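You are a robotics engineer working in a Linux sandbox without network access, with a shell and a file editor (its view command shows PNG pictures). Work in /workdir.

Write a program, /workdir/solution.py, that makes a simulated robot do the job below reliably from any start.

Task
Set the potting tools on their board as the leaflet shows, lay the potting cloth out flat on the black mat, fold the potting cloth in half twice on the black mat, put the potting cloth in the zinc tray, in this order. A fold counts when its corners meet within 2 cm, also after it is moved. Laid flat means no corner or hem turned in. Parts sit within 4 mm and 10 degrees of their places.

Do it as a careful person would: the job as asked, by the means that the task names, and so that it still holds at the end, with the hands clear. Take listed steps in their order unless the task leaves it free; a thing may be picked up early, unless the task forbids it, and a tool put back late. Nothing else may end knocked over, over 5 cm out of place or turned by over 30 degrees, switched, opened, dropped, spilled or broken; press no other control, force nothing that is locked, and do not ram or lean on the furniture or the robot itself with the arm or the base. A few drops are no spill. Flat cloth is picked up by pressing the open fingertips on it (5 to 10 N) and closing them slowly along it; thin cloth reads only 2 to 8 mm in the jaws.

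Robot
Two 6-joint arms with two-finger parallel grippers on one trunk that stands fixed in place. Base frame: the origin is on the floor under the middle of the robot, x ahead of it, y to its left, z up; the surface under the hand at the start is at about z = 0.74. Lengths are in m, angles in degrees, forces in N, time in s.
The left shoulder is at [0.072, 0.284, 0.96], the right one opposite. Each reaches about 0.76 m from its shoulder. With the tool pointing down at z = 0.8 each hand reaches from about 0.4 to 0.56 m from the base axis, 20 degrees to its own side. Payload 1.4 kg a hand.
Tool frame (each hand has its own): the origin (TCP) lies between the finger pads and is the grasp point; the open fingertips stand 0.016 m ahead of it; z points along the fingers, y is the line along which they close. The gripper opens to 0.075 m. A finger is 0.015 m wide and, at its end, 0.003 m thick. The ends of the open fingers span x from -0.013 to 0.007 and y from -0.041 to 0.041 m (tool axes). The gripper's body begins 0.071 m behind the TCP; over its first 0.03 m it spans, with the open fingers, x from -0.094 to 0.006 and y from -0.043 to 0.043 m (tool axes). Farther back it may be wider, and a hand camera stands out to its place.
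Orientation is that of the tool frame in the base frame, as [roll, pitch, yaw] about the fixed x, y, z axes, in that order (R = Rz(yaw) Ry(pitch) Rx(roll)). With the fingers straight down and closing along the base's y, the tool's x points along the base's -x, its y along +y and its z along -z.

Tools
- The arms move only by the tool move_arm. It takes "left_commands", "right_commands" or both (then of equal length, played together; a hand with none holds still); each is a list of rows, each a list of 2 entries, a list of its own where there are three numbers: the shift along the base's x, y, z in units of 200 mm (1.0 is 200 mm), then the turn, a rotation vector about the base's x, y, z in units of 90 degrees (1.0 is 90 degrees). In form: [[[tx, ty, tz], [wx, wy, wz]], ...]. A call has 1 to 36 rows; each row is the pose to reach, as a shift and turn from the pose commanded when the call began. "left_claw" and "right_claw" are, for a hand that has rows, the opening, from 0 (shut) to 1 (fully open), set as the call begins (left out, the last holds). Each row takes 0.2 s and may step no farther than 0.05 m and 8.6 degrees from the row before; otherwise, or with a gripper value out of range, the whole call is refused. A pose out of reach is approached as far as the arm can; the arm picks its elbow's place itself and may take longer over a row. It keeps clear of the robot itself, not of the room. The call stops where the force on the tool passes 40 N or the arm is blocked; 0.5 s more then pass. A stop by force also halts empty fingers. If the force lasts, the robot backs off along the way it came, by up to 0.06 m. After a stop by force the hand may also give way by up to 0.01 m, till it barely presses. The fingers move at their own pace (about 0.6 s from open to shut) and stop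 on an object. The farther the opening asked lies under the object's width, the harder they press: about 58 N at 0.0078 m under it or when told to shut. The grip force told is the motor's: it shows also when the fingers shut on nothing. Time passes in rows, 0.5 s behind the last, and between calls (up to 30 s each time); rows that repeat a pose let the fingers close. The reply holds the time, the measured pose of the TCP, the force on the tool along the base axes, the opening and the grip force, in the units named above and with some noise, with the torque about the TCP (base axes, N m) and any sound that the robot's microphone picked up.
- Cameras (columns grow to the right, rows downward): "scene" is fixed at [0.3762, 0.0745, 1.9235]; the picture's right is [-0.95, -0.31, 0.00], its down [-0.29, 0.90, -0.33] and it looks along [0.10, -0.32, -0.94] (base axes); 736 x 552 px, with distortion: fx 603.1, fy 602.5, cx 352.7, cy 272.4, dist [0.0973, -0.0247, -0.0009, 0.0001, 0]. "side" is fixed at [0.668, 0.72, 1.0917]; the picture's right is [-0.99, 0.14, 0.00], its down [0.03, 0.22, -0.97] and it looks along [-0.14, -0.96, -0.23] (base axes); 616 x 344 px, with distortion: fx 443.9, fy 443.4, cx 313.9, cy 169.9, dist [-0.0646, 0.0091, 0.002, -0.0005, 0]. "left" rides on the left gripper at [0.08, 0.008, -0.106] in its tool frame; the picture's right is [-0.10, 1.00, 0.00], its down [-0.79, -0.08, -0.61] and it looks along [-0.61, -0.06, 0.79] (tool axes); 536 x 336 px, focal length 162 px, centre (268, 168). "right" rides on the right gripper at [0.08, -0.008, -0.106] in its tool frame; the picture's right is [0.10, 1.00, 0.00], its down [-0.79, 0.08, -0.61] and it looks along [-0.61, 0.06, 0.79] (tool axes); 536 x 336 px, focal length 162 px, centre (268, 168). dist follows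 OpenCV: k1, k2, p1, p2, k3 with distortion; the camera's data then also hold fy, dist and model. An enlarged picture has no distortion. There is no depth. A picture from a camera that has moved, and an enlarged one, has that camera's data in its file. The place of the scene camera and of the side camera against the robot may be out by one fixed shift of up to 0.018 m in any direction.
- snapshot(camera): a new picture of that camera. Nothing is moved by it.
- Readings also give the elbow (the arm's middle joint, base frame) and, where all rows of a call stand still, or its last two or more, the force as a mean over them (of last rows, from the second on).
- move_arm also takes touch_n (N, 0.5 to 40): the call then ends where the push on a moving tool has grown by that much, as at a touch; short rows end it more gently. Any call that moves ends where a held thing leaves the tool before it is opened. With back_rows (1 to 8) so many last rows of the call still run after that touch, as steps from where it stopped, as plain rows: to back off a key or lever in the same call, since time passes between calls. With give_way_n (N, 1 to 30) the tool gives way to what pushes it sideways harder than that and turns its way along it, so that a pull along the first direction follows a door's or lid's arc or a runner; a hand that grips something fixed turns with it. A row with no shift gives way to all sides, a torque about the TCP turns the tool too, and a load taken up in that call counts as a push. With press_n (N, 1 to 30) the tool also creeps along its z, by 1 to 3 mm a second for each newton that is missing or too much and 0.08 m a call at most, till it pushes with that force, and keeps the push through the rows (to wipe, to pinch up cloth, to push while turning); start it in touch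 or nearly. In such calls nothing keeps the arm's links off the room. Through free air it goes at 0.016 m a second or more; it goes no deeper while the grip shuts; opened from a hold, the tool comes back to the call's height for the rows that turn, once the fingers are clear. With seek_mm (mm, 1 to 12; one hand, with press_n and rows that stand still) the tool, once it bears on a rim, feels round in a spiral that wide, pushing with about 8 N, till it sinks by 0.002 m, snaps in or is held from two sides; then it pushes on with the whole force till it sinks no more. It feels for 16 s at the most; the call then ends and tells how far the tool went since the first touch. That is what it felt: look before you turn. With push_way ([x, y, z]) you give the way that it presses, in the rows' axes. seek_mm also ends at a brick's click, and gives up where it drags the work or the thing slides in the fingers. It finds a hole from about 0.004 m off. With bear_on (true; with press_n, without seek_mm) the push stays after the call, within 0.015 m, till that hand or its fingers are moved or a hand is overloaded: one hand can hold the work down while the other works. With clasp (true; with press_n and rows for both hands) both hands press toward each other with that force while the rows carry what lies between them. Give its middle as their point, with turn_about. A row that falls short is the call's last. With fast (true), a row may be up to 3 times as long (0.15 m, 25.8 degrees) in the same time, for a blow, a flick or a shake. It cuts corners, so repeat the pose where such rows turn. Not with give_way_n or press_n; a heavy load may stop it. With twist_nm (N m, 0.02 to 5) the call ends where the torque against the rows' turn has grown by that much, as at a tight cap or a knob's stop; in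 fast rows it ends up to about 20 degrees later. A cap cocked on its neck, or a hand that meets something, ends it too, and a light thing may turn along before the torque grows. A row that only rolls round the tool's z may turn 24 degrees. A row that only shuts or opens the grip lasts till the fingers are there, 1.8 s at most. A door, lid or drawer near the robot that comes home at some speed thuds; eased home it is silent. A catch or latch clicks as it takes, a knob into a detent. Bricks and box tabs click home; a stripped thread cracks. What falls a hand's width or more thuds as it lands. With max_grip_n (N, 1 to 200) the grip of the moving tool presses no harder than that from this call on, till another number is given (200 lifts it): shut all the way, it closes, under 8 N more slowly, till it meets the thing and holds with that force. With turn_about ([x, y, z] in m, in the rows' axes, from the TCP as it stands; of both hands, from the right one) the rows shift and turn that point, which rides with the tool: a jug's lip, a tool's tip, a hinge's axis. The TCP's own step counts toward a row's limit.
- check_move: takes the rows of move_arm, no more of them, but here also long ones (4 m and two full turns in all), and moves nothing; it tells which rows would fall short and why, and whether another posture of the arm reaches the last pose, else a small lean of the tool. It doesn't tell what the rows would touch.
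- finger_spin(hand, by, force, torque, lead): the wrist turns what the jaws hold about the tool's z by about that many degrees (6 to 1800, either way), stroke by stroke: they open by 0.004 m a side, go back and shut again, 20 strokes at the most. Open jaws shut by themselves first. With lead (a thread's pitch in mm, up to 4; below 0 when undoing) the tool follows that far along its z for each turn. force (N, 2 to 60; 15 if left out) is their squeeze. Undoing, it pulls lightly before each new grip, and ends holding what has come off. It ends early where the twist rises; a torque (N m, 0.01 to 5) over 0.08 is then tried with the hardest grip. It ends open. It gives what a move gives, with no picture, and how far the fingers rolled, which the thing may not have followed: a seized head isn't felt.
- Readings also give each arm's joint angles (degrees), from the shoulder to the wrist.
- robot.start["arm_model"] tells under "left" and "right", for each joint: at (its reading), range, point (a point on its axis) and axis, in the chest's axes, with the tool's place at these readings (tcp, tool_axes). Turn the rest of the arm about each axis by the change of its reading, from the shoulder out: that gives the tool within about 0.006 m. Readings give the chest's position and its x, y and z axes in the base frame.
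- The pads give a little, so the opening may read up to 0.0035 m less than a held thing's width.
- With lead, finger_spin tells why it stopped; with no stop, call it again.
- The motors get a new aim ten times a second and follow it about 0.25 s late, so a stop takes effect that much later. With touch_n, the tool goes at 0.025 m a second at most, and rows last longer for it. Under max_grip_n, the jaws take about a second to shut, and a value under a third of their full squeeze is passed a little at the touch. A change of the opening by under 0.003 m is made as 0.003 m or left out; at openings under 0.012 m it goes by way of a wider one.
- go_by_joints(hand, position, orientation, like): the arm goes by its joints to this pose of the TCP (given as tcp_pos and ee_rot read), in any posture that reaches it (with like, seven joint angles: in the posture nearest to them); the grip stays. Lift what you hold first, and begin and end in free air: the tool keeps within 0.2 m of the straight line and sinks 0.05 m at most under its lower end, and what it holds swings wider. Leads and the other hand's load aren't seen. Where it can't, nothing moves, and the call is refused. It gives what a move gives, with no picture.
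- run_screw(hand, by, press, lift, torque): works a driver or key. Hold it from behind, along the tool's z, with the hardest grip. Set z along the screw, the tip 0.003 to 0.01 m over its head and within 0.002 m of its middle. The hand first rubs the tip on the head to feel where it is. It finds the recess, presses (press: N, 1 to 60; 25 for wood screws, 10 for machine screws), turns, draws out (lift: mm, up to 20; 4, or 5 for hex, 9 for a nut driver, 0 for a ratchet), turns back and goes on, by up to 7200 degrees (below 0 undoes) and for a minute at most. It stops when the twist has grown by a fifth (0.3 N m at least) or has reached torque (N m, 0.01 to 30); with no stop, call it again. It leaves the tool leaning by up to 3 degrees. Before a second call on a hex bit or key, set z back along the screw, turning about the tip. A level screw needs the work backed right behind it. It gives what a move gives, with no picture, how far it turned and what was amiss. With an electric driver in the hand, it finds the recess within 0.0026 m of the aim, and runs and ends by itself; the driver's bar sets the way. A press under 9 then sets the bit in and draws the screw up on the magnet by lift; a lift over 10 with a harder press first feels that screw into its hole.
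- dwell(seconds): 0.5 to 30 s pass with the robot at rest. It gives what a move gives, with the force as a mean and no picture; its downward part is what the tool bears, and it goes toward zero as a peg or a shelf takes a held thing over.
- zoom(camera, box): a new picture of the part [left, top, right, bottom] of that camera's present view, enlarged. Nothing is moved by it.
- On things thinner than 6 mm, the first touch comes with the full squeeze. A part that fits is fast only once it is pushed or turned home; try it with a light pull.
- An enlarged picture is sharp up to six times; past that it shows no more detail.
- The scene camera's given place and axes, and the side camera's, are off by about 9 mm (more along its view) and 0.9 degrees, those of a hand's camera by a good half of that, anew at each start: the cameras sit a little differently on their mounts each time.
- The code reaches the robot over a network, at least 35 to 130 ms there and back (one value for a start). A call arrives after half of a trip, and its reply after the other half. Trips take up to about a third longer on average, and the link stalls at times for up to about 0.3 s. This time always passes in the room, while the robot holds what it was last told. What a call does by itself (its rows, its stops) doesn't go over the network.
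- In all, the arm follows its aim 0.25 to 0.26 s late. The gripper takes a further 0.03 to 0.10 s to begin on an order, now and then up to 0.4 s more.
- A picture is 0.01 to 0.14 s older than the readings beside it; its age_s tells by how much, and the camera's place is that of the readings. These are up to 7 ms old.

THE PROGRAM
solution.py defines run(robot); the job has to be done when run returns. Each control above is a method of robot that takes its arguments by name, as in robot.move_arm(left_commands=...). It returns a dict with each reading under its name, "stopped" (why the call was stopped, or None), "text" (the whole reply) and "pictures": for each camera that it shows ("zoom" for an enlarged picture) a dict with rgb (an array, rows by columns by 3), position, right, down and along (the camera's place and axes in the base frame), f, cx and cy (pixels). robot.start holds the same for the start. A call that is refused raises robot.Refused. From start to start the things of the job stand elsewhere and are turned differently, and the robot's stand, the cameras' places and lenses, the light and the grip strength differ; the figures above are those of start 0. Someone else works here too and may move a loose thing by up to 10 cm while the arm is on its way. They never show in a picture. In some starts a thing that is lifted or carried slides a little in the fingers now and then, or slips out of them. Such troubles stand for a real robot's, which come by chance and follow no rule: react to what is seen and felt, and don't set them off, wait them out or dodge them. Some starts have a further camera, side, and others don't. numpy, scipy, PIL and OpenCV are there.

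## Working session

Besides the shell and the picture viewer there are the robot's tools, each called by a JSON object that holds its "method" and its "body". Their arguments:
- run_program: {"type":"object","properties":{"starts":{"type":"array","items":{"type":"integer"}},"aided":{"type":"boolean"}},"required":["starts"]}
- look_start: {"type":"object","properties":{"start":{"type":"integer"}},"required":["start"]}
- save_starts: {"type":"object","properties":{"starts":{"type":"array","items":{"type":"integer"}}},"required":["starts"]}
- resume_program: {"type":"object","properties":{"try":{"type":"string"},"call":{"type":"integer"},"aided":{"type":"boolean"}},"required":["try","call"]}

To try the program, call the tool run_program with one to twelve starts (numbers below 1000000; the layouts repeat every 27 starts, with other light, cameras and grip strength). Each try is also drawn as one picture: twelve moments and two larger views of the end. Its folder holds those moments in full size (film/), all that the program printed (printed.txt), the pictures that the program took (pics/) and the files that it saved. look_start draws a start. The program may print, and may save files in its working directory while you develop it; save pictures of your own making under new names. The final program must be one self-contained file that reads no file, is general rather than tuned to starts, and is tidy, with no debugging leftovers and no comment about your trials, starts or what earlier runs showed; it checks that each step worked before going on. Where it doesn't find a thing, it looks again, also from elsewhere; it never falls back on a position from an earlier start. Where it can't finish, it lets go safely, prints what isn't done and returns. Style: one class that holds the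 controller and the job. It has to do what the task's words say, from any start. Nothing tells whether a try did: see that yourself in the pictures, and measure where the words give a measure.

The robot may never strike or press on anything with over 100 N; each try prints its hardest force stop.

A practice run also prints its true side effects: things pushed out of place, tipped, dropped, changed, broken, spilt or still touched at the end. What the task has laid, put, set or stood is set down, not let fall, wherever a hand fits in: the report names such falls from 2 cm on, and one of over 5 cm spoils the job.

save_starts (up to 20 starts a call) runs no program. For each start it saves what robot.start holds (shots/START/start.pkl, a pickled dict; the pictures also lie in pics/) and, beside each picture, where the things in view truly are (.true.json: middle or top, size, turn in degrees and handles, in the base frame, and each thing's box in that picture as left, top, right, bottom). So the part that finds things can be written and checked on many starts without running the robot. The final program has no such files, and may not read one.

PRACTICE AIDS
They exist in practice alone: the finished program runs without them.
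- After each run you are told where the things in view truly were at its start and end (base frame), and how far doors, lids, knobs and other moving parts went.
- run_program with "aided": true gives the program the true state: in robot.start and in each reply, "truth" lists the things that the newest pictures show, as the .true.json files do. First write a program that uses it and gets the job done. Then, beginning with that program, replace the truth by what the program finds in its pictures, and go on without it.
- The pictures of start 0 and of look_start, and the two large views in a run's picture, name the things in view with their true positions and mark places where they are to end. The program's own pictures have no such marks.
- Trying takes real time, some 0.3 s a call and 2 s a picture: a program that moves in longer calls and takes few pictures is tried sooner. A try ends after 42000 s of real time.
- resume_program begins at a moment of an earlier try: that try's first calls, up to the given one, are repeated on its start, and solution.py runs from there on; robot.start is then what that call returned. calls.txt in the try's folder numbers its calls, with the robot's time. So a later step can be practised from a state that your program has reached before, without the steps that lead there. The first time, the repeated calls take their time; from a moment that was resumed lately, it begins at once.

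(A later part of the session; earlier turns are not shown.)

```bash
cd /workdir && cat src/p_cloth.py
```

```text
    # ------------------------------------------------------------ handling the cloth

    def look_at_cloth(self, name="scene", near=None, half=0.36):
        """The cloth as a camera shows it round the mat or round a place, or None."""
        grid = lift_to(plan_points(self.mat[:2, 3] if near is None else near, half), MAT_Z + 0.002)
        cam = self.zoom_on(name, grid[::len(grid) - 1, ::len(grid) - 1].reshape(-1, 3))
        hidden = cam.covered.astype(np.uint8)
        paint_hull(hidden, cam, apply(self.board, box_corners([0, 0, -0.01], [*BOARD_HALF + 0.003, 0.011])))
        for part in [s for parts in self.item_solids().values() for s in parts]:
            paint_hull(hidden, cam, apply(part.T, box_corners([0, 0, 0], part.half + part.radius * np.array([1, 1, 0]))))
        pixels = project(cam, grid)
        tones, unknown = sample(cam.tones, pixels), (sample(hidden, pixels) > 0) | ~in_view(cam, pixels)
        unknown[[0, -1]] = unknown[:, [0, -1]] = True
        x, y, _ = np.moveaxis(apply(inverse(self.table_frame()), grid), 2, 0)
        unknown |= (x < -MAT_HALF[0] - 0.012) | (np.abs(y) > TABLE_END) | ((x > LEAFLET_FOOT[0]) & (y > LEAFLET_FOOT[1]))
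        on_mat = (np.abs(apply(inverse(self.mat), grid)[..., :2]) < MAT_HALF).all(2)
        bare = on_mat & ~unknown & (tones[..., 0] - tones[..., 1] < 0.13)
        if bare.sum() > 2000:
            tones[..., :2] -= np.median(tones[bare], 0)[:2] - 0.02
        view = cloth_view(grid[0, 0, :2], tones, unknown, near)
        if view: view.rgb = sample(cam.rgb, pixels); view.tones = tones; view.unk = unknown  # DEV
        return view

    def pinch_options(self, hand, point, along, gap, play=0.2, moves=(), height=MAT_Z, tilt=(0, 0, 0)):
        """Tool poses that set both fingertips on the mat, closing about along a heading, and can go on by these moves; and their costs."""
        options = [(off, hand_axes(along + off + side, lean)) for off in np.unique([-play, 0, play])
                   for side in (-math.pi / 2, math.pi / 2) for lean in np.radians(np.arange(-28, 41, 4))]
        T = tip_poses(turn(tilt) @ np.array([R for _, R in options]), lift_to(point, height))
        slack, room = self.pose_quality(hand, T, gap, skip=("table", OTHER[hand]))
        for move in [pose(p=0.05 * UP), *moves]:
            slack = np.minimum(slack, self.angles_for(hand, move @ T)[1])
        return T, (3 * np.abs([off for off, _ in options]) + 4 * (1 + T[:, 2, 2]) + 4 * np.maximum(0.25 - slack, 0)
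                   + 60 * np.maximum(0.025 - room, 0) + 50 * ((slack < 0.03) | (room < 0.006)))

    def pinch_pair(self, points, along, gap, play=0.0):
        """Poses for both hands to pinch at their points side by side, and their cost."""
        (A, a), (B, b) = (self.pinch_options(h, points[h], along[h], gap, play) for h in HANDS)
        i, k = np.unravel_index(np.argsort(a[:, None] + b, axis=None)[:1300], (len(a), len(b)))
        cost = a[i] + b[k]
        if cost[0] < 50:
            cost += 2 * crowding(self.arms_apart({"left": A[i], "right": B[k]}, gap))
        return {"left": A[i[cost.argmin()]], "right": B[k[cost.argmin()]]}, float(cost.min())

    def work_jaws(self, hands, gap, rows=1, **options):
        """Sets the opening while the arms keep their aim."""
        call = {}
        for h in hands:
            call[h + "_commands"], call[h + "_claw"] = [[[0, 0, 0], [0, 0, 0]]] * rows, min(1.0, gap / FULL_GAP)
        self.reading = self.robot.move_arm(**call, **options)
        for h in hands:
            self.aim_lost[h] = bool(self.aim_lost[h] or self.reading["stopped"] or "press_n" in options)

    def push(self, hands, force):
        """Options of a move that keep the fingertips pressed straight down."""
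        return {"press_n": force, "push_way": unit(sum(unit(give(h, self.motor_angles(h))[1]) for h in hands)).tolist()}

    def touch_down(self, poses, gap, force, within=0.01):
        """Sets the open fingertips on the cloth, this near their places along the closing line, and presses; tells whether they got there."""
        aims = dict(poses)
        for _ in range(3):
            if self.follow({h: [shifted(T, z * UP) for z in (0.027, 0.02, 0.014)] for h, T in aims.items()}, 0.025):
                return False
            if max(self.settle(h, shifted(T, 0.014 * UP), 0.0015, 2) for h, T in aims.items()) > 0.015:
                return False
            self.follow({h: [shifted(T, 0.001 * UP)] for h, T in aims.items()}, 0.006, free=False, still=1)
            misses = {h: (self.tip(h) - apply(poses[h], FINGERTIP)) * [1, 1, 0] for h in aims}
            aims = {h: shifted(T, -0.7 * misses[h]) for h, T in aims.items() if abs(misses[h] @ T[:3, 1]) > within}
            if not aims:
                break
            log('   again', {h: np.round(misses[h] * 1e3, 1) for h in aims})  # DEV
        self.press(poses, gap, force)
        return True

    def press(self, poses, gap, force):
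        """Presses down the fingertips that stand at these poses."""
        self.trail = [{h: self.tip(h) for h in poses}]  # DEV
        angles = {h: self.angles_for(h, shifted(self.where(h), np.clip(T[2, 3] - 0.001 - self.where(h)[2, 3], -0.004, 0) * UP))[0] for h, T in poses.items()}
        self.play({h: [q + force * give(h, q)[0]] for h, q in angles.items()})
        self.work_jaws(poses, gap, 2, **self.push(poses, force))
        self.trail.append({h: self.tip(h) for h in poses})  # DEV

    def gather(self, hands):
        """Shuts the pressing fingers slowly along the cloth."""
        for grip in (6, 25):
            self.work_jaws(hands, 0, max_grip_n=grip, **self.push(hands, PINCH_FORCE))

    def pinch(self, poses, gap, lift=0.025, within=0.01):
        """Pinches the cloth up with one or both hands; tells whether they hold it."""
        if not self.touch_down(poses, gap, PINCH_FORCE, within):
            return False
        self.gather(poses)
        self.trail.append({h: self.tip(h) for h in poses})  # DEV
        if lift:
            self.follow({h: [shifted(self.where(h), lift * UP)] for h in poses}, 0.015)
        for h, T in poses.items(): log('   pinch', h, 'lean', round(np.degrees(np.arccos(-T[2, 2]))), self.gap(h), np.round((np.array([t[h] for t in self.trail]) - apply(T, FINGERTIP)) * 1e3).astype(int).tolist())  # DEV
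        return all(map(self.holds_cloth, poses))

    def stroke(self, hand, T, by, gap, swing=0.0):
        """Presses the fingertips on the cloth and draws it along the mat, turning it as well; they go on by what they still lack."""
        if self.travel(hand, shifted(T, 0.05 * UP), gap, still=0) or not self.touch_down({hand: T}, gap, 3):
            return
        axes, start, by = self.where(hand)[:3, :3], self.tip(hand), lift_to(by, 0.0)
        self.aim[hand], done, wanted = self.motor_angles(hand), np.zeros(4), np.r_[by - min(0.006, norm(by)) * unit(by), swing]
        for _ in range(3):
            count = math.ceil(max(norm((wanted - done)[:3]) / 0.01 + 0.4, abs(wanted[3] - done[3]) / 0.07))
            steps = np.linspace(done, wanted, count + 1)[1:]
            path = tip_poses(np.array([turn(angle * UP) @ axes for angle in steps[:, 3]]), start + steps[:, :3])
            stopped, rest = self.play({hand: list(self.angles_for(hand, path)[0])}, **self.push([hand], 3)), start + by - self.tip(hand)
            self.trail.append({hand: self.tip(hand)})  # DEV
            if stopped or rest @ unit(by) < 0.007:
                break
            done, wanted = wanted, wanted + np.r_[0.9 * rest[:2], 0, 0]
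        self.follow({hand: [shifted(self.where(hand), 0.05 * UP)]}, 0.02, still=0)
        log('   stroke', hand, np.round(by * 1e3), round(np.degrees(swing)), np.round((np.array([t[hand] for t in self.trail[1:]]) - apply(T, FINGERTIP)) * 1e3).astype(int).tolist())  # DEV

    def holds_cloth(self, hand):
        return ONE_LAYER < self.gap(hand) < 0.03

    def cloth_shift(self, hand, view, point):
        """How far the cloth round a point lies from where a view showed it, as a hand's camera sees it; None if it is not that cloth."""
        near = self.look_at_cloth(hand, point, 0.06)
        if near is None:
            return None
        known = (near.unknown == 0).astype(np.float32)
        wider = plan_sample(view, view.red, plan_points(point, 0.082))
        scores = np.nan_to_num(cv2.matchTemplate(wider, near.red, cv2.TM_CCOEFF_NORMED, mask=known), posinf=0, neginf=0)
        scores = cv2.resize(scores, None, fx=4, fy=4, interpolation=cv2.INTER_CUBIC)
        shift = 0.022 - ((np.array(cv2.minMaxLoc(scores)[3]) + 0.5) / 4 - 0.5) * PLAN_STEP
        log('   shift', hand, np.round(shift * 1e3, 1), '%.2f' % scores.max(), 'known %.2f' % known.mean()); dev_near(self, near, view, point)  # DEV
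        return shift if scores.max() > 0.6 and np.abs(shift).max() < 0.021 else None

    def let_go(self, hands, gap=0.04):
        self.work_jaws(hands, gap)
        self.follow({h: [shifted(self.where(h), 0.07 * UP)] for h in hands}, 0.025, still=0)

    def stretch(self, longest):
        """Draws the hands apart until the cloth between them is taut; gives the length that it has between them."""
        poses = {h: self.where(h) for h in HANDS}
        span = self.tip("left") - self.tip("right")
        wanted = reached = norm(span)
        while wanted < longest and wanted - reached < 0.02 and all(map(self.holds_cloth, HANDS)):
            wanted += 0.03
            self.follow({h: [shifted(poses[h], SIDE[h] * unit(span) * (wanted - norm(span)) / 2)] for h in HANDS}, 0.02, free=False)
            reached = norm(self.tip("left") - self.tip("right"))
        log('   stretch %.3f -> %.3f %.3f' % (norm(span), wanted, reached), self.gap('left'), self.gap('right'))  # DEV
        return reached - 0.6 * (wanted - reached)

    # ------------------------------------------------------------ laying the cloth down

    def ground_costs(self):
        """Maps of the places round the mat: how unfit each is for the cloth, and the room that a hand and a hem have there."""
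        grid = box_grid(self.mat[:2, 3], (0.6, 0.6), 0.01, MAT_Z + 0.008)
        parts = self.furniture()
        tall = [s for group in self.item_solids().values() for s in group if s.half[2] > 0.015]

        def away(solids, z=0.0):
            return np.min([distance_to(s, grid + z * UP) for s in solids] + [np.ones(len(grid))], 0)

        def within(distance, margin):
            return np.clip(1 - distance / margin, 0, 1)

        off_mat, tray = distance_to(solid(self.mat, (*MAT_HALF, 0.1)), grid), [solid(self.tray, (*TRAY_HALF, TRAY_RIM))]
        platform = away([solid(pose(p=PLATFORM[0]), PLATFORM[1] + [0, 0, 0.1])])
        front = apply(inverse(self.table_frame()), grid)[:, 0] + MAT_HALF[0] + 0.012
        cost = (np.clip(off_mat / 0.015 + 0.5, 0, 1) + 8 * np.maximum(off_mat, 0) + 6 * within(away(tray), 0.015)
                + 15 * within(away(parts["board"]), 0.02) + 15 * within(away(tall), 0.06) + 6 * within(platform, 0.02)
                + 6 * within(away(parts["leaflet"], 0.03), 0.02) + 4 * within(front, 0.01))
        room = np.min([away(tray + parts["board"]), away(tall) - 0.03, platform - 0.02, front + 0.01], 0)
        free = np.min([away(tray + parts["board"]), away(tall) - 0.03, away(parts["leaflet"], 0.03), front + 0.045], 0)
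        return NS(origin=grid[0, :2], cost=cost.reshape(121, 121), room=room.reshape(121, 121), free=free.reshape(121, 121))

    def lay_options(self, hands, span, outline, drag, central=False):
        """Places to lay the cloth, best first. The hands end a span apart; outline(s) is the cloth's half width s behind them."""
        ground, (behind, widths) = self.ground_costs(), np.array(outline).T
        s = np.linspace(behind[0], behind[-1], 13)
        shape = np.array([(-b, w * k) for b, w in zip(s, np.interp(s, behind, widths)) for k in np.linspace(-1, 1, 13)])
        trail = shape[-13:] - [drag, 0]
        middles = box_grid(self.mat[:2, 3], (0.15, 0.15), 0.01)[:, :2]
        options = []
        for way in heading(self.mat[:, 0]) + np.radians(np.arange(0, 360, 10)):
            m = direction(way)
            axes, fronts = np.array([m, across(m)]), middles + m * behind[-1] / 2
            aim = self.mat[:2, 3] + 0.015 * m if central else [self.mat[0, 3] - 0.02, 0.0]
            common = (map_value(ground, ground.cost, fronts[:, None] + shape @ axes).mean(1)
                      + 0.04 * map_value(ground, ground.cost, fronts[:, None] + trail @ axes).mean(1)
                      + 0.3 * np.abs(middles - aim).sum(1))
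            for side in (1, -1) if len(hands) == 2 else (0,):
                if side * m[0] < -0.2:
                    continue
                cost, ends = common + abs(side) * (1 - side * m[0]) * (0.5 - 0.4 * side * m[0]), {}
                for h in hands:
                    ends[h] = fronts + side * SIDE[h] * across(m) * span / 2
                    last, first = (np.linalg.norm(p - SHOULDER[h][:2], axis=1) for p in (ends[h], ends[h] - m * behind[-1]))
                    cost = cost + (4 * np.maximum(last - 0.63, 0) + 20 * np.maximum(last - 0.68, 0) + 6 * np.maximum(0.2 - last, 0)
                                   + 3 * np.maximum(first - 0.63, 0) + 20 * np.maximum(first - 0.72, 0) + 6 * np.maximum(0.19 - first, 0)
                                   + 12 * np.maximum(0.03 - map_value(ground, ground.room, ends[h]), 0))
                k = cost.argmin()
                options.append(NS(cost=float(cost[k]), way=m, side=side, ends={h: ends[h][k] for h in hands}))
        return sorted(options, key=lambda o: o.cost)

    def lay_down(self, options, length, grips):
        """Trails the hanging cloth of this length onto the mat at the first place that the arms can serve; gives that place."""
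        starts, platform = {h: self.where(h) for h in grips}, solid(pose(p=PLATFORM[0]), PLATFORM[1] + [0, 0, 1])
        for option, drag in [(o, d) for o in options[:4] for d in (0.07, 0.035, 0.0)] + [(o, 0.0) for o in options[4:12]]:
            steps = [(-length - drag - 0.015, length + 0.035, 0, 0), (-length - drag + 0.125, length - 0.04, 0, 0), *LANDING]
            routes, axes, aside = {}, {}, across(option.way)
            for h, grip in grips.items():
                upright = turn(UP * (heading(-option.way) - grip.inward)) @ grip.pose[:3, :3]
                routes[h] = [lift_to(option.ends[h] + s * option.way + pull * option.side * SIDE[h] * aside, MAT_Z + z) for s, z, pull, _ in steps]
                axes[h] = [turn(-tilt * lift_to(aside, 0.0)) @ upright for *_, tilt in steps]
            if any(distance_to(platform, route[0]) < 0.025 for route in routes.values()):
                continue
            plans, cost = self.plan_routes(starts, routes, axes)
            if cost < 50 and self.passable(plans):
                log('   lay', 'way %.0f' % np.degrees(heading(option.way)), 'cost %.2f %.1f' % (option.cost, cost), 'drag', drag, 'len %.2f' % length, list(option.ends.values()))  # DEV
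                self.follow(plans, 0.03, free=False)
< truncated lines 218-318 >
...HALF_SIDE)], 0.07)[0]
        line = first.ends["left"] - first.ends["right"]
        over = (first.ends["left"] + first.ends["right"]) / 2 - 0.18 * first.way
        up = {h: np.r_[self.tip(h)[:2] + 0.3 * (view.middle - middle), MAT_Z + 0.16] for h in HANDS}
        high = {h: np.r_[over + SIDE[h] * unit(line) * max(width, min(width + 0.04, 0.2)) / 2, MAT_Z + 0.41] for h in HANDS}
        swing = turn([0, 0, wrap(heading(line) - heading(span))])
        if not self.carry({h: [up[h], high[h]] for h in HANDS}, {h: [held[h].pose[:3, :3], swing @ held[h].pose[:3, :3]] for h in HANDS}):
            log('   NO LIFT')  # DEV
            return None
        width = self.stretch(0.47)
        if not all(map(self.holds_cloth, HANDS)):
            return None
        dev_hang(self)  # DEV
        length = float(np.interp(width, [0.2, 0.3, 0.37, 0.43], [0.39, 0.33, 0.315, 0.29]))
        outline = [(-0.02, width / 2 + 0.02), (length, min(width / 2 + 0.05, HALF_SIDE))]
        options = sorted(self.lay_options(HANDS, width, outline, 0.07, 0.32 < width < 0.38), key=lambda o: o.cost + 1.0 * (o.side * body < -0.04))
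        log('   flip', round(body, 3), options[0].side)  # DEV
        for side in (options[0].side, -options[0].side):
            for h in HANDS:
                held[h].inward = heading(span) + side * math.pi / 2
            laid = self.lay_down([o for o in options if o.side == side], length, held)
            if laid:
                return laid
        return None

    def put_down(self, gap=0.04):
        """Brings whatever cloth the hands still hold down to the mat, and lets go."""
        hands = [h for h in HANDS if self.gap(h) < 0.03 and not self.parked(h)]
        for _ in range(3):
            high = [h for h in hands if self.holds_cloth(h) and self.tip(h)[2] > MAT_Z + 0.03]
            if high:
                inward = self.mat[:2, 3] - np.mean([self.tip(h)[:2] for h in high], 0)
                log('   put down', high)  # DEV
                any(self.carry({h: [np.r_[self.tip(h)[:2] + s * inward, MAT_Z + 0.015]] for h in high}, free=False) for s in (0.7, 1.0, 0.3, 0.0))
        if hands:
            self.let_go(hands, gap)

    def fetch_edge(self, grips):
        """Strokes a spot that is to be held but lies too far off nearer; tells whether it did."""
        return any(norm(grip.point - grip.spot) > 0 and self.draw_cloth(grip.spot + 0.008 * across(grip.along), grip.point - grip.spot, gap=0.035)
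                   for grip in grips.values())

    def spread_once(self, view, grips, overturn):
        """Takes the cloth by its edge, with both hands or one, and lays it down anew; gives the way that its free side trails."""
        held = {}
        for hand in grips:
            grip = self.take_edge(hand, grips[hand])
            if grip is not None:
                held[hand] = grip
                if len(held) < len(grips):
                    self.carry({hand: [self.tip(hand) + lift_to(0.015 * unit(grips[OTHER[hand]].point - grip.point), 0.0)]}, still=0)
        laid = self.lay_from_both_hands(view, held, overturn) if len(held) == 2 else None
        holding = [h for h in held if self.holds_cloth(h)]
        if len(holding) == 1 and (self.tip(holding[0])[2] > MAT_Z + 0.08 or view.share < 0.5 or len(grips) == 1):
            self.work_jaws([OTHER[holding[0]]], PINCH_GAP)
            self.park([OTHER[holding[0]]])
            laid = self.lay_from_one_hand(holding[0], held[holding[0]])
        self.put_down()
        return -laid.way if laid else np.zeros(2)

    # ------------------------------------------------------------ smoothing the cloth

    def cloth_in_sight(self):
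        """The cloth, wherever it lies on the table, as the scene camera shows it or else a hand's; or None."""
        self.park()
        self.track_furniture(self.picture("scene"))
        looks = [("scene", middle) for middle in (None, *apply(self.table_frame(), [[0, 0.4, 0], [0, -0.4, 0]])[:, :2])]
        for camera, middle in itertools.chain(looks, ((hand, None) for hand in self.lookouts())):
            view = self.look_at_cloth(camera, middle)
            if view is not None and view.share > 0.08:
                cut_off = view.mask[[3, -4]].any() or view.mask[:, [3, -4]].any()
                return cut_off and self.look_at_cloth(camera, view.middle) or view
        return None

    def crease_trouble(self):
        """For shifts and turns of the outspread cloth from the mat's pose: how hard it is for both hands to pinch a crease there or close by."""
        ticks, costs = (np.linspace(-0.06, 0.06, 7),) * 2 + (np.linspace(-0.2, 0.2, 5),), []
        for *by, swing in itertools.product(*ticks):
            ways = [u for u in map(direction, heading(self.mat[:, 0]) + swing + np.arange(4) * math.pi / 2) if u[1] > 0.3]
            costs.append(min(self.pinch_pair({h: self.mat[:2, 3] + by + SIDE[h] * (HALF_SIDE - HEM_INSET) * u for h in HANDS},
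                                             dict.fromkeys(HANDS, heading(across(u))), FOLD_GAP)[1] for u in ways))
        trouble = ndimage.uniform_filter(np.clip(np.reshape(costs, (7, 7, 5)) - 1.2, 0, 3), (3, 3, 1), mode="nearest")
        return interpolate.RegularGridInterpolator(ticks, trouble, bounds_error=False, fill_value=3.0)

    def best_square(self, corners):
        """The corners of the nearest good place on the mat for the outspread cloth."""
        ground, middle = self.ground_costs(), corners.mean(0)
        yaw = heading(sum(direction(heading(c - middle) - k * math.pi / 2) for k, c in enumerate(corners)))
        middles, options = box_grid(self.mat[:2, 3], (0.08, 0.08), 0.008)[:, :2], []
        for swing in np.radians(np.arange(-44, 45, 4)):
            askew = (yaw + swing - heading(self.mat[:, 0])) % (math.pi / 2) - math.pi / 4
            overhang = np.abs((middles - self.mat[:2, 3]) @ self.mat[:2, :2]).max(1) + HALF_SIDE * (1 + abs(askew)) - MAT_HALF[0]
            cost = (8 * self.footprint_costs(ground, middles, direction(yaw + swing + math.pi / 4), (HALF_SIDE + 0.01,) * 2)
                    + 3 * self.crease_trouble(lift_to(middles - self.mat[:2, 3], askew)) + 50 * np.maximum(overhang, 0)
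                    + np.linalg.norm(middles - middle, axis=1) + 0.2 * abs(swing) + 4 * np.maximum(middles[:, 0] - 0.5, 0))
            options.append((cost.min(), middles[cost.argmin()], yaw + swing))
        _, middle, yaw = min(options, key=lambda o: o[0])
        return np.array([middle + CLOTH_SIDE / math.sqrt(2) * direction(yaw + k * math.pi / 2) for k in range(4)])

    def draw_cloth(self, point, by, swing=0.0, gap=STROKE_GAP, height=MAT_Z):
        """Strokes the cloth from a point by a shift and a turn, with the hand that is best for it; tells whether one could."""
        options, moves = [], [flat_pose(*point + s * by, 0.0, s * swing) @ pose(p=-lift_to(point, 0.0)) for s in (0.5, 1.0)]
        for hand, off in itertools.product(HANDS, (0.0, 0.4, -0.4, 0.8, -0.8, 1.2, -1.2)):
            T, cost = self.pinch_options(hand, point, heading(point - SHOULDER[hand][:2]) + math.pi / 2 + off, gap, 0.0, moves, height)
            _, room = self.pose_quality(hand, np.array(moves) @ T[cost.argmin()], gap, ("table", OTHER[hand]))
            options.append((cost.min() + 0.1 * abs(off) + norm(point - SHOULDER[hand][:2]) + 50 * (room.min() < 0.006), hand, T[cost.argmin()]))
        cost, hand, T = min(options, key=lambda o: o[0])
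        if cost < 50:
            self.stroke(hand, T, by, gap, swing)
        return cost < 50

    def unroll(self, state, side, hemmed):
        """Draws the cloth away from a side that is pleated, or rolled under if its hem does not show; tells whether a hand could."""
        a, b, shorts = state.corners[side - 2], state.corners[side - 1], np.maximum(state.short[[side - 3, side - 1]], 0.006)
        ground, out, run = self.ground_costs(), across(unit(a - b)), min((0.015 if hemmed else 0.045) + 1.1 * shorts.max(), 0.135)
        edge, hem = a + (b - a) * (0.2 + 0.6 * shorts[1] / shorts.sum()), np.linspace(a, b, 20)
        ways = sorted((direction(heading(out) + off) for off in (0.0, 0.25, -0.25)),
                      key=lambda way: self.footprint_costs(ground, (a + b) / 2 - HALF_SIDE * out + run * way, out, (HALF_SIDE,) * 2) - 3 * way @ out)
        strokes = [(edge - inset * out, part * run * way) for part in (1.0, 0.75) for inset in (0.035, 0.06, 0.09, 0.12) for way in ways
                   if map_value(ground, ground.free, hem + (part * run - 0.01) * way).min() > 0]
        return any(map_value(ground, ground.room, point + by) > 0.035 and self.draw_cloth(point, by, gap=WIDE_GAP) for point, by in strokes)

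    def draw_corner(self, state, goal, worn):
        """Strokes the corner outward that most needs it, and has been least worn by strokes; gives the wear after that."""
        out = np.array([unit(c - goal.mean(0)) for c in goal])
        hidden = np.maximum(state.missing, np.maximum(state.notches, np.roll(state.notches, 1)))
        short = np.maximum(state.short, 0)
        need = (np.roll(hidden, 2) + 0.5 * hidden + 0.4 * np.maximum(state.slack, 0) + 0.3 * (short + np.roll(short, 1))
                + 0.5 * ((goal - state.corners) * out).sum(1))
        for k in np.argsort(-(need + 0.01) * 0.45 ** worn[state.ranks]):
            by = goal[k] - state.corners[k] + out[k] * min(0.008 + 1.5 * hidden[k - 2], 0.05)
            outward = float(np.clip(by @ out[k], 0.016, 0.08))
            by = outward * out[k] + np.clip(by @ across(out[k]), -outward, outward) * across(out[k])
            point = state.corners[k] - out[k] * (0.036 + state.missing[k])
            if (state.missing[k] < 0.008 or k == state.missing.argmin()) and self.draw_cloth(point, by):
                return 0.7 * worn + (np.arange(4) == state.ranks[k])
        return worn

    def iron_corner(self, state, k):
        """Sweeps a fingertip outward under a corner that is turned in on top, and presses that flat; tells whether a hand could."""
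        out = unit(state.corners[k] - state.middle)
        point, back = state.corners[k] - out * (0.007 + WIDE_GAP / 2), pose(p=lift_to(-out * max(0.065, 2 * state.missing[k] + 0.005), 0.0))
        options = {h: self.pinch_options(h, point, heading(out), WIDE_GAP, 0.5, [back]) for h in HANDS}
        hand = min(HANDS, key=lambda h: options[h][1].min())
        T = options[hand][0][options[hand][1].argmin()]
        T = shifted(T, (lift_to(out, 0.0) - T[:3, 1] * np.sign(T[:2, 1] @ out)) * WIDE_GAP / 2)
        log('   iron', hand, k, '%.1f' % options[hand][1].min())  # DEV
        if options[hand][1].min() >= 50 or self.travel(hand, shifted(back @ T, 0.05 * UP), WIDE_GAP):
            return False
        for goal, step in ((shifted(back @ T, 0.006 * UP), 0.02), (shifted(T, 0.005 * UP), 0.012)):
            self.follow({hand: [shifted(goal, 0.0015 * UP)]}, step)
            self.settle(hand, goal, 0.002, 2)
        self.follow({hand: [shifted(T, 0.001 * UP)]}, 0.006, free=False)
        self.press({hand: T}, WIDE_GAP, PINCH_FORCE)
        self.let_go([hand], WIDE_GAP)
        return True

    def smooth(self, trailing, strokes):
        """Strokes the cloth outward until it lies square on the mat, or gets no better.

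        Gives the last view of it, its state, and whether a side had to be unrolled."""
        worn, ironed, unironed, whole, least, pulls = np.zeros(4), np.zeros(4), np.zeros(4), np.zeros(4, bool), [], 0
        for count in range(strokes + 1):
            view = self.cloth_in_sight()
            state = view and squareness(view, heading(self.mat[:, 0]), whole, unironed)
            if not state or not state.outspread or count == strokes:
                break
            whole[state.ranks] = state.missing < FLAT_FLAW
            goal, rolled = self.best_square(state.corners), rolled_side(view, state, trailing)
            astray = np.linalg.norm(goal - state.corners, axis=1).max()
            dev_smooth(self, view, state, astray)  # DEV
            least.append(min(least[-1:] + [max(state.flaw, 0.3 * astray)]))
            if state.flaw < FLAT_FLAW + 0.0002 * count and astray < 0.018 + 0.003 * count and self.first_grips(view):
                break
            if rolled and pulls < 4 and self.unroll(state, *rolled):
                pulls, trailing = pulls + 1, unit(state.corners[rolled[0]] - state.corners[rolled[0] - 1])
            elif state.short.max() > 0.05 or (count > 4 and least[-1] > 0.85 * least[-6] and state.flaw > 1.4 * FLAT_FLAW):
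                break
            else:
                turned_in = state.missing * (np.roll(worn[state.ranks], 2) + ironed[state.ranks] + (count > 5) > 0.4) * (state.short.max() < 0.025)
                k = turned_in.argmax()
                if turned_in[k] > 2 * FLAT_FLAW and ironed[state.ranks[k]] > 1:
                    break
                if turned_in[k] > FLAT_FLAW and ironed[state.ranks[k]] < 2 and self.iron_corner(state, k):
                    ironed[state.ranks[k]] += 1
                    unironed[state.ranks[k]] = max(unironed[state.ranks[k]], turned_in[k])
                else:
                    worn = self.draw_corner(state, goal, worn)
        return view, state, pulls > 0

    def lay_flat(self):
        """Lays the cloth out until it lies flat on the mat; gives the view of it, or None.

        A corner or hem that stays turned under can only be ironed out from above, so the cloth is then turned over."""
        rng, trailing, self.heap = np.random.default_rng(int(self.reading["clock"])), np.zeros(2), []
        stalled, widest, turns, tucked, overturn = 0, 0.0, 0, 0, False
        for _ in self.spreads:
            view, state, pulled = self.smooth(trailing, 0 if overturn else 20)
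            if view is None:
                continue
            overhang = distance_to(solid(self.mat, (*MAT_HALF, 0.1)), lift_to(state.corners, MAT_Z)).max()
            if state.outspread and state.flaw < FLAT_FLAW * min(1.4 + 0.3 * turns, 2.3) and overhang < 0.04 and self.first_grips(view):
                return view
            tucked = 0 if overturn else tucked + (pulled and view.share > 0.6)
            overturn = tucked > 1 or (not overturn and view.share > 0.93 and state.missing.max() > max(1.4 * FLAT_FLAW, state.short.max()))
            changed = stalled == 5 or not widest - 0.25 < view.share < min(widest + 0.04, 0.9)
            stalled, widest = (0, view.share) if changed else (stalled + 1, widest)
            for fetching in (3, 8, 50):
                grips = self.choose_grips(view, trailing, rng, 0.03 + 0.07 * stalled, fetching, stalled < 5 or view.share > 0.68)
                dev_round(self, view, grips); overturn and log('   OVERTURN')  # DEV
                if grips and not self.fetch_edge(grips):
                    trailing, turns = self.spread_once(view, grips, overturn), turns + overturn
                    break
                view = self.cloth_in_sight() or view
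        return None
```

```bash
cd /workdir && grep -n "pinch_strip\|\.fold\b\|\.fold(" exp/*.py t1*.py mock.py | head; sed -n 216,320p src/p_cloth.py
```

```text
exp/s4.py:9:    v=j.cloth_in_sight();st=oblong(v,j.stage[1]);place=j.fold(v,j.second_folds(v,st),.00295)
exp/s6.py:13:def pinch_strip(self,poses,inner):
exp/s6.py:29:PottingJob.pinch_strip=pinch_strip
exp/s6.py:33:    v=j.cloth_in_sight();st=oblong(v,j.stage[1]);place=j.fold(v,j.second_folds(v,st),.00295)
                log('   lay', 'way %.0f' % np.degrees(heading(option.way)), 'cost %.2f %.1f' % (option.cost, cost), 'drag', drag, 'len %.2f' % length, list(option.ends.values()))  # DEV
                self.follow(plans, 0.03, free=False)
                return option
            if cost < 50: log('   impassable')  # DEV
        return None

    # ------------------------------------------------------------ spreading the cloth

    def reach_for(self, hand, spots, fetching):
        """How hard it is for a hand to pinch each spot, and where: one that is too far off has to be stroked nearer first, at that cost."""
        count, ground = len(spots.hem), self.ground_costs()
        efforts = [self.pinch_options(hand, spots.points[k], heading(spots.along[k]), PINCH_GAP)[1].min() for k in np.arange(1, count + 1, 3) % count]
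        efforts, handy = np.repeat(efforts, 3)[:count], ground.origin + 0.01 * np.argwhere((ground.room > 0.05) & (ground.cost < 2))
        handy = np.vstack([handy[np.linalg.norm(handy - SHOULDER[hand][:2], axis=1) < EASY_REACH], SHOULDER[hand][:2]])
        excess, nearest = cKDTree(handy).query(spots.points)
        away = np.min([np.linalg.norm(spots.points - SHOULDER[h][:2], axis=1) for h in HANDS], 0)
        fetched = (efforts >= 50) & (excess > 0.01) & (excess < 0.16) & (away < 0.67)
        return np.where(fetched, fetching + 40 * excess, efforts), np.where(fetched[:, None], handy[nearest], spots.points)

    def choose_grips(self, view, trailing, rng, noise, fetching, both):
        """The two spots of the outline that are most worth holding, by their hands in the order to take them; or else one spot."""
        def grip(hand, k, T):
            return NS(spot=spots.points[k], point=places[hand][k], along=spots.along[k], hem=spots.hem[k], pose=T)

        spots, worth, places = edge_spots(view), {}, {}
        liking = ndimage.gaussian_filter1d(rng.normal(0, 5 * noise, len(spots.hem)), 7, mode="wrap")
        liking += np.clip(3 * (spots.points - view.middle) @ trailing, -0.25, 0.1)
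        for hand in HANDS:
            efforts, places[hand] = self.reach_for(hand, spots, fetching)
            worth[hand] = spots.worth + liking - 0.15 * efforts
        span = places["left"][:, None] - places["right"]
        score = (worth["left"][:, None] + worth["right"] + hold_worth(spots)
                 + np.interp(span[..., 1] / (np.linalg.norm(span, axis=2) + 1e-9), [-0.5, -0.3, 1.0], [-50, -0.6, 0]))
        best, near = NS(score=-1.5, grips=None), np.linalg.norm(spots.points[:, None] - spots.points, axis=2) < 0.025
        for _ in range(25 * both):
            i, k = np.unravel_index(score.argmax(), score.shape)
            if score[i, k] < best.score:
                break
            pair = {"left": i, "right": k}
            poses, cost = self.pinch_pair({h: places[h][pair[h]] for h in HANDS}, {h: heading(spots.along[pair[h]]) for h in HANDS}, PINCH_GAP, 0.2)
            approaches = {h: np.array([shifted(poses[h], max(SIDE[h] * z, 0) * UP) for z in (-0.14, -0.07, 0, 0.07, 0.14)]) for h in HANDS}
            cramped = crowding(self.arms_apart(approaches, PINCH_GAP))
            barred = {"right": cramped[:2].max(), "left": cramped[3:].max()}
            rating = score[i, k] - 0.3 * cramped[2] - 0.02 * min(barred.values()) - 0.005 * max(barred.values())
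            if cost < 50 and rating > best.score:
                best = NS(score=rating, grips={h: grip(h, pair[h], poses[h])
                                               for h in sorted(HANDS, key=lambda h: -spots.hem[pair[h]] - 0.1 * barred[h])})
                best.text = 'score %.2f worth %.1f %.1f hold %.1f len %.3f dir %d cost %.1f fetch %s' % (score[i, k], spots.worth[i], spots.worth[k], hold_worth(spots)[i, k], norm(spots.points[i] - spots.points[k]), np.degrees(heading(span[i, k])), cost, [int(1e3 * norm(g.point - g.spot)) for g in best.grips.values()])  # DEV
            score[np.ix_(near[i], near[k])] = -math.inf
        if best.grips:
            log('   pair', best.text)  # DEV
            return best.grips
        hand = max(HANDS, key=lambda h: worth[h].max())
        k = worth[hand].argmax()
        poses, costs = self.pinch_options(hand, places[hand][k], heading(spots.along[k]), PINCH_GAP)
        return {hand: grip(hand, k, poses[costs.argmin()])} if costs.min() < 50 else None

    def grip_anew(self, hand, grip, camera, berth):
        """The grip at about the same place as a camera shows the cloth now, so much farther from the other arm if it is near; or None."""
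        view = self.look_at_cloth(camera, grip.point, 0.13)
        if view is None:
            return None
        spots = edge_spots(view)
        off = np.linalg.norm(spots.points - grip.point, axis=1)
        k = np.argmax(spots.worth - (off / 0.03) ** 2 + spots.along @ grip.along)
        T, cost = self.pinch_options(hand, spots.points[k], heading(spots.along[k]), PINCH_GAP)
        apart = self.arms_apart({hand: T, OTHER[hand]: self.where(OTHER[hand])[None]}, PINCH_GAP)
        cost += 3 * (3 - (T[:, :3, :3] * grip.pose[:3, :3]).sum((1, 2))) + crowding(apart) + np.minimum(crowding(apart - berth), 20)
        log('   moved', hand, camera, np.round((spots.points[k] - grip.point) * 1e3), 'hem %.1f worth %.1f cost %.1f' % (spots.hem[k], spots.worth[k], cost.min()))  # DEV
        if off[k] > 0.045 or spots.worth[k] < -1.5 or cost.min() >= 50:
            return None
        return NS(spot=grip.spot, point=spots.points[k], along=spots.along[k], hem=spots.hem[k], pose=T[cost.argmin()])

    def take_edge(self, hand, grip):
        """Looks at a spot of the edge once more and pinches it; gives the grip that holds, or None."""
        for attempt in range(3):
            seen = self.grip_anew(hand, grip, "scene", 0.015 * attempt)
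            if seen is None and not self.travel(hand, shifted(grip.pose, 0.1 * UP), PINCH_GAP):
                seen = self.grip_anew(hand, grip, hand, 0.015 * attempt)
            if seen is None:
                break
            grip, gap = seen, PINCH_GAP + 0.005 * attempt
            T = shifted(grip.pose, lift_to(0.006 * attempt * across(grip.along), 0.0))
            if self.travel(hand, shifted(T, 0.07 * UP), gap, still=0):
                break
            dev_pinch(self, hand, T)  # DEV
            if self.pinch({hand: T}, gap) and (self.gap(hand) < WAD or attempt == 2):
                return grip
            self.let_go([hand], PINCH_GAP)
        return None

    def lay_from_one_hand(self, hand, grip):
        """Draws the cloth over the mat with the one hand that holds it."""
        grip.inward = heading(self.mat[:2, 3] - self.tip(hand)[:2])
        self.carry({hand: [np.r_[(self.tip(hand)[:2] + self.mat[:2, 3]) / 2, max(self.tip(hand)[2], MAT_Z + 0.25)]]})
        return self.lay_down(self.lay_options([hand], 0.0, [(0.0, 0.03), (0.34, 0.14)], 0.07), 0.36, {hand: grip})

    def lay_from_both_hands(self, view, held, overturn):
        """Lifts the cloth, draws it taut and lays it down; if it can with the side that lay up still up, or else turned over as asked."""
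        span, middle = held["left"].spot - held["right"].spot, (held["left"].spot + held["right"].spot) / 2
        body = (view.middle - middle) @ across(unit(span)) * (-1 if overturn else 1)
        width = norm(self.tip("left") - self.tip("right"))
        first = self.lay_options(HANDS, 0.3, [(-0.045, 0.17), (0.33, HALF_SIDE)], 0.07)[0]
        line = first.ends["left"] - first.ends["right"]
        over = (first.ends["left"] + first.ends["right"]) / 2 - 0.18 * first.way
```

```bash
cd /workdir && cp -r src tmp/src_c33a && cat > tmp/e1.py <<'EOF'
import sys; sys.path.insert(0,'.')
from ed import *
f='src/q_fold.py'
sub(f,"        return self.gap(hand) > TWO_LAYERS\n\n    def pinch_strip","        return TWO_LAYERS < self.gap(hand) < WAD\n\n    def pinch_strip")
sub(f,'''    def pinch_strip(self, poses, inner):
        """Takes both layers of the strip. Only a pinch at its closed edge raises both, so the other hand follows that ridge outward."""
        (hand, T), = inner.items()
        first = OTHER[hand]
        if not self.pinch({first: poses[first]}, FOLD_GAP, 0.03, 0.003):
            return False
''','''    def raise_ridge(self, grip):
        """Pinches the strip at its closed edge, where alone a pinch raises both layers; tells whether the hand holds it."""
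        hand, = set(HANDS) - set(grip.inner)
        held = self.pinch({hand: grip.poses[hand]}, FOLD_GAP, 0.03, 0.003)
        if not held:
            self.let_go([hand], FOLD_GAP)
        return held

    def follow_ridge(self, grip):
        """Takes the raised ridge with the other hand and follows it outward to the open edge; tells whether that hand holds both layers."""
        (hand, T), = grip.inner.items()
        first = OTHER[hand]
''')
sub(f,"return self.grip_ridge(hand, shifted(poses[hand], 0.007 * UP))","return self.grip_ridge(hand, shifted(grip.poses[hand], 0.007 * UP))")
sub(f,'''    def fold(self, place):
        """Pinches the crease with both hands, lifts the cloth and lays it at a place; tells whether they held it all the way."""
        grip = place.grip
        held = self.pinch_strip(grip.poses, grip.inner) if grip.inner else self.pinch(grip.poses, FOLD_GAP, 0.012, 0.003)
''','''    def fold(self, place, held):
        """Lifts the cloth, if both hands hold its crease, and lays it at a place; tells whether they held it all the way."""
''')
sub(f,"            if place and self.fold(place):\n","            if place and self.fold(place, self.pinch(place.grip.poses, FOLD_GAP, 0.012, 0.003)):\n")
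sub(f,'''        A pinch that fails has shifted one layer on the other, so there is no second one."""''','''        A ridge that was raised in vain has shifted one layer on the other, so there is no second one."""''')
sub(f,'''            if place:
                return (closed, place.way) if self.fold(place) else None''','''            if place and self.raise_ridge(place.grip):
                return (closed, place.way) if self.fold(place, self.follow_ridge(place.grip)) else None''')
sub('exp/p1.py',"def may_redo(j): return not","def may_redo(j): return False and not")
EOF
python tmp/e1.py && grep -n "^WAD\|^TWO_LAYERS\|^ONE_LAYER\|WAD *=" src/*.py; head -c 1500 t144.py
```

```text
src/e_cloth_vision.py:18:ONE_LAYER, TWO_LAYERS, WAD = 0.001, 0.00285, 0.009
# smoke test of the cloth stage on painted views
exec(open('t107.py').read().split("if __name__")[0]);VERB=True
import re
for n in set(re.findall(r'\b(dev_\w+)\(',''.join(open(f).read() for f in glob.glob('src/*.py')))): globals()[n]=lambda *a: None
def vl(f):
    d=pickle.load(open(f,'rb'));rgb=cv2.imdecode(d['rgb'],1);n=rgb.shape[0];unk=np.unpackbits(d['unk'])[:n*n].reshape(n,n)>0
    V=cloth_view(d['origin'],d['tones'].astype(np.float32),unk);c=NS(rgb=rgb);develop(c,G);return np.clip(c.image,0,255).astype(np.uint8),V.mask,V
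d='runs/088_start111';G=pickle.load(open(sorted(glob.glob(d+'/ck_*'))[0],'rb'))['gains']['scene']
j=laid_out(3);j.track_furniture=lambda c:None
def show(f,at=None):
    rgb,m,V=vl(f);paint(j,rgb,m,(0,0) if at is None else at-j.mat[:2,3]-(V.middle-V.origin-len(rgb)/2000))
show(sorted(glob.glob(d+'/v_*smooth*'))[-1]);w=j.fold_once();print('fold1',w)
show(sorted(glob.glob(d+'/v_*strip*'))[-1]);j.robot.width=.004;c=j.fold_again(np.array([0,-1.]));print('fold2',c)
P=sorted(glob.glob(d+'/v_*packet*'))[-1];show(P);j.robot.width=.005
def dev_laid(j): show(P,j.tray[:2,3])
print('stow',j.stow_cloth(c,.0115))
show(P);j.spreads=iter(range(3));print('redo',j.lay_flat())
show(P,j.tray[:2,3]);j.spreads=iter(range(3));print('redo tray',j.lay_flat())
show('runs/088_start108/v_013_smooth.pkl');j.spreads=iter(range(4));j.robot.width=.002;print('tucked',j.lay_flat())
```

```bash
cd /workdir && (timeout 550 python t144.py > tmp/t144.out 2>&1 &  timeout 550 python t115.py "3" "0" > tmp/t115.out 2>&1; wait); grep -n "^fold\|^stow\|^redo\|^tucked\|Error\|Traceback" tmp/t144.out; tail -5 tmp/t115.out | cut -c1-300
```

```text
5:fold1 [-0.9999 -0.0102]
11:fold2 (array([-0.1229, -0.9924]), array([-0.993 ,  0.1182]))
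21:stow True
46:redo None
71:redo tray None
117:tucked None
Traceback (most recent call last):
  File "/workdir/t115.py", line 32, in <module>
    for i in eval(sys.argv[1]):
             ~~~~^^^^^^^^^^^^^
TypeError: 'int' object is not iterable
```

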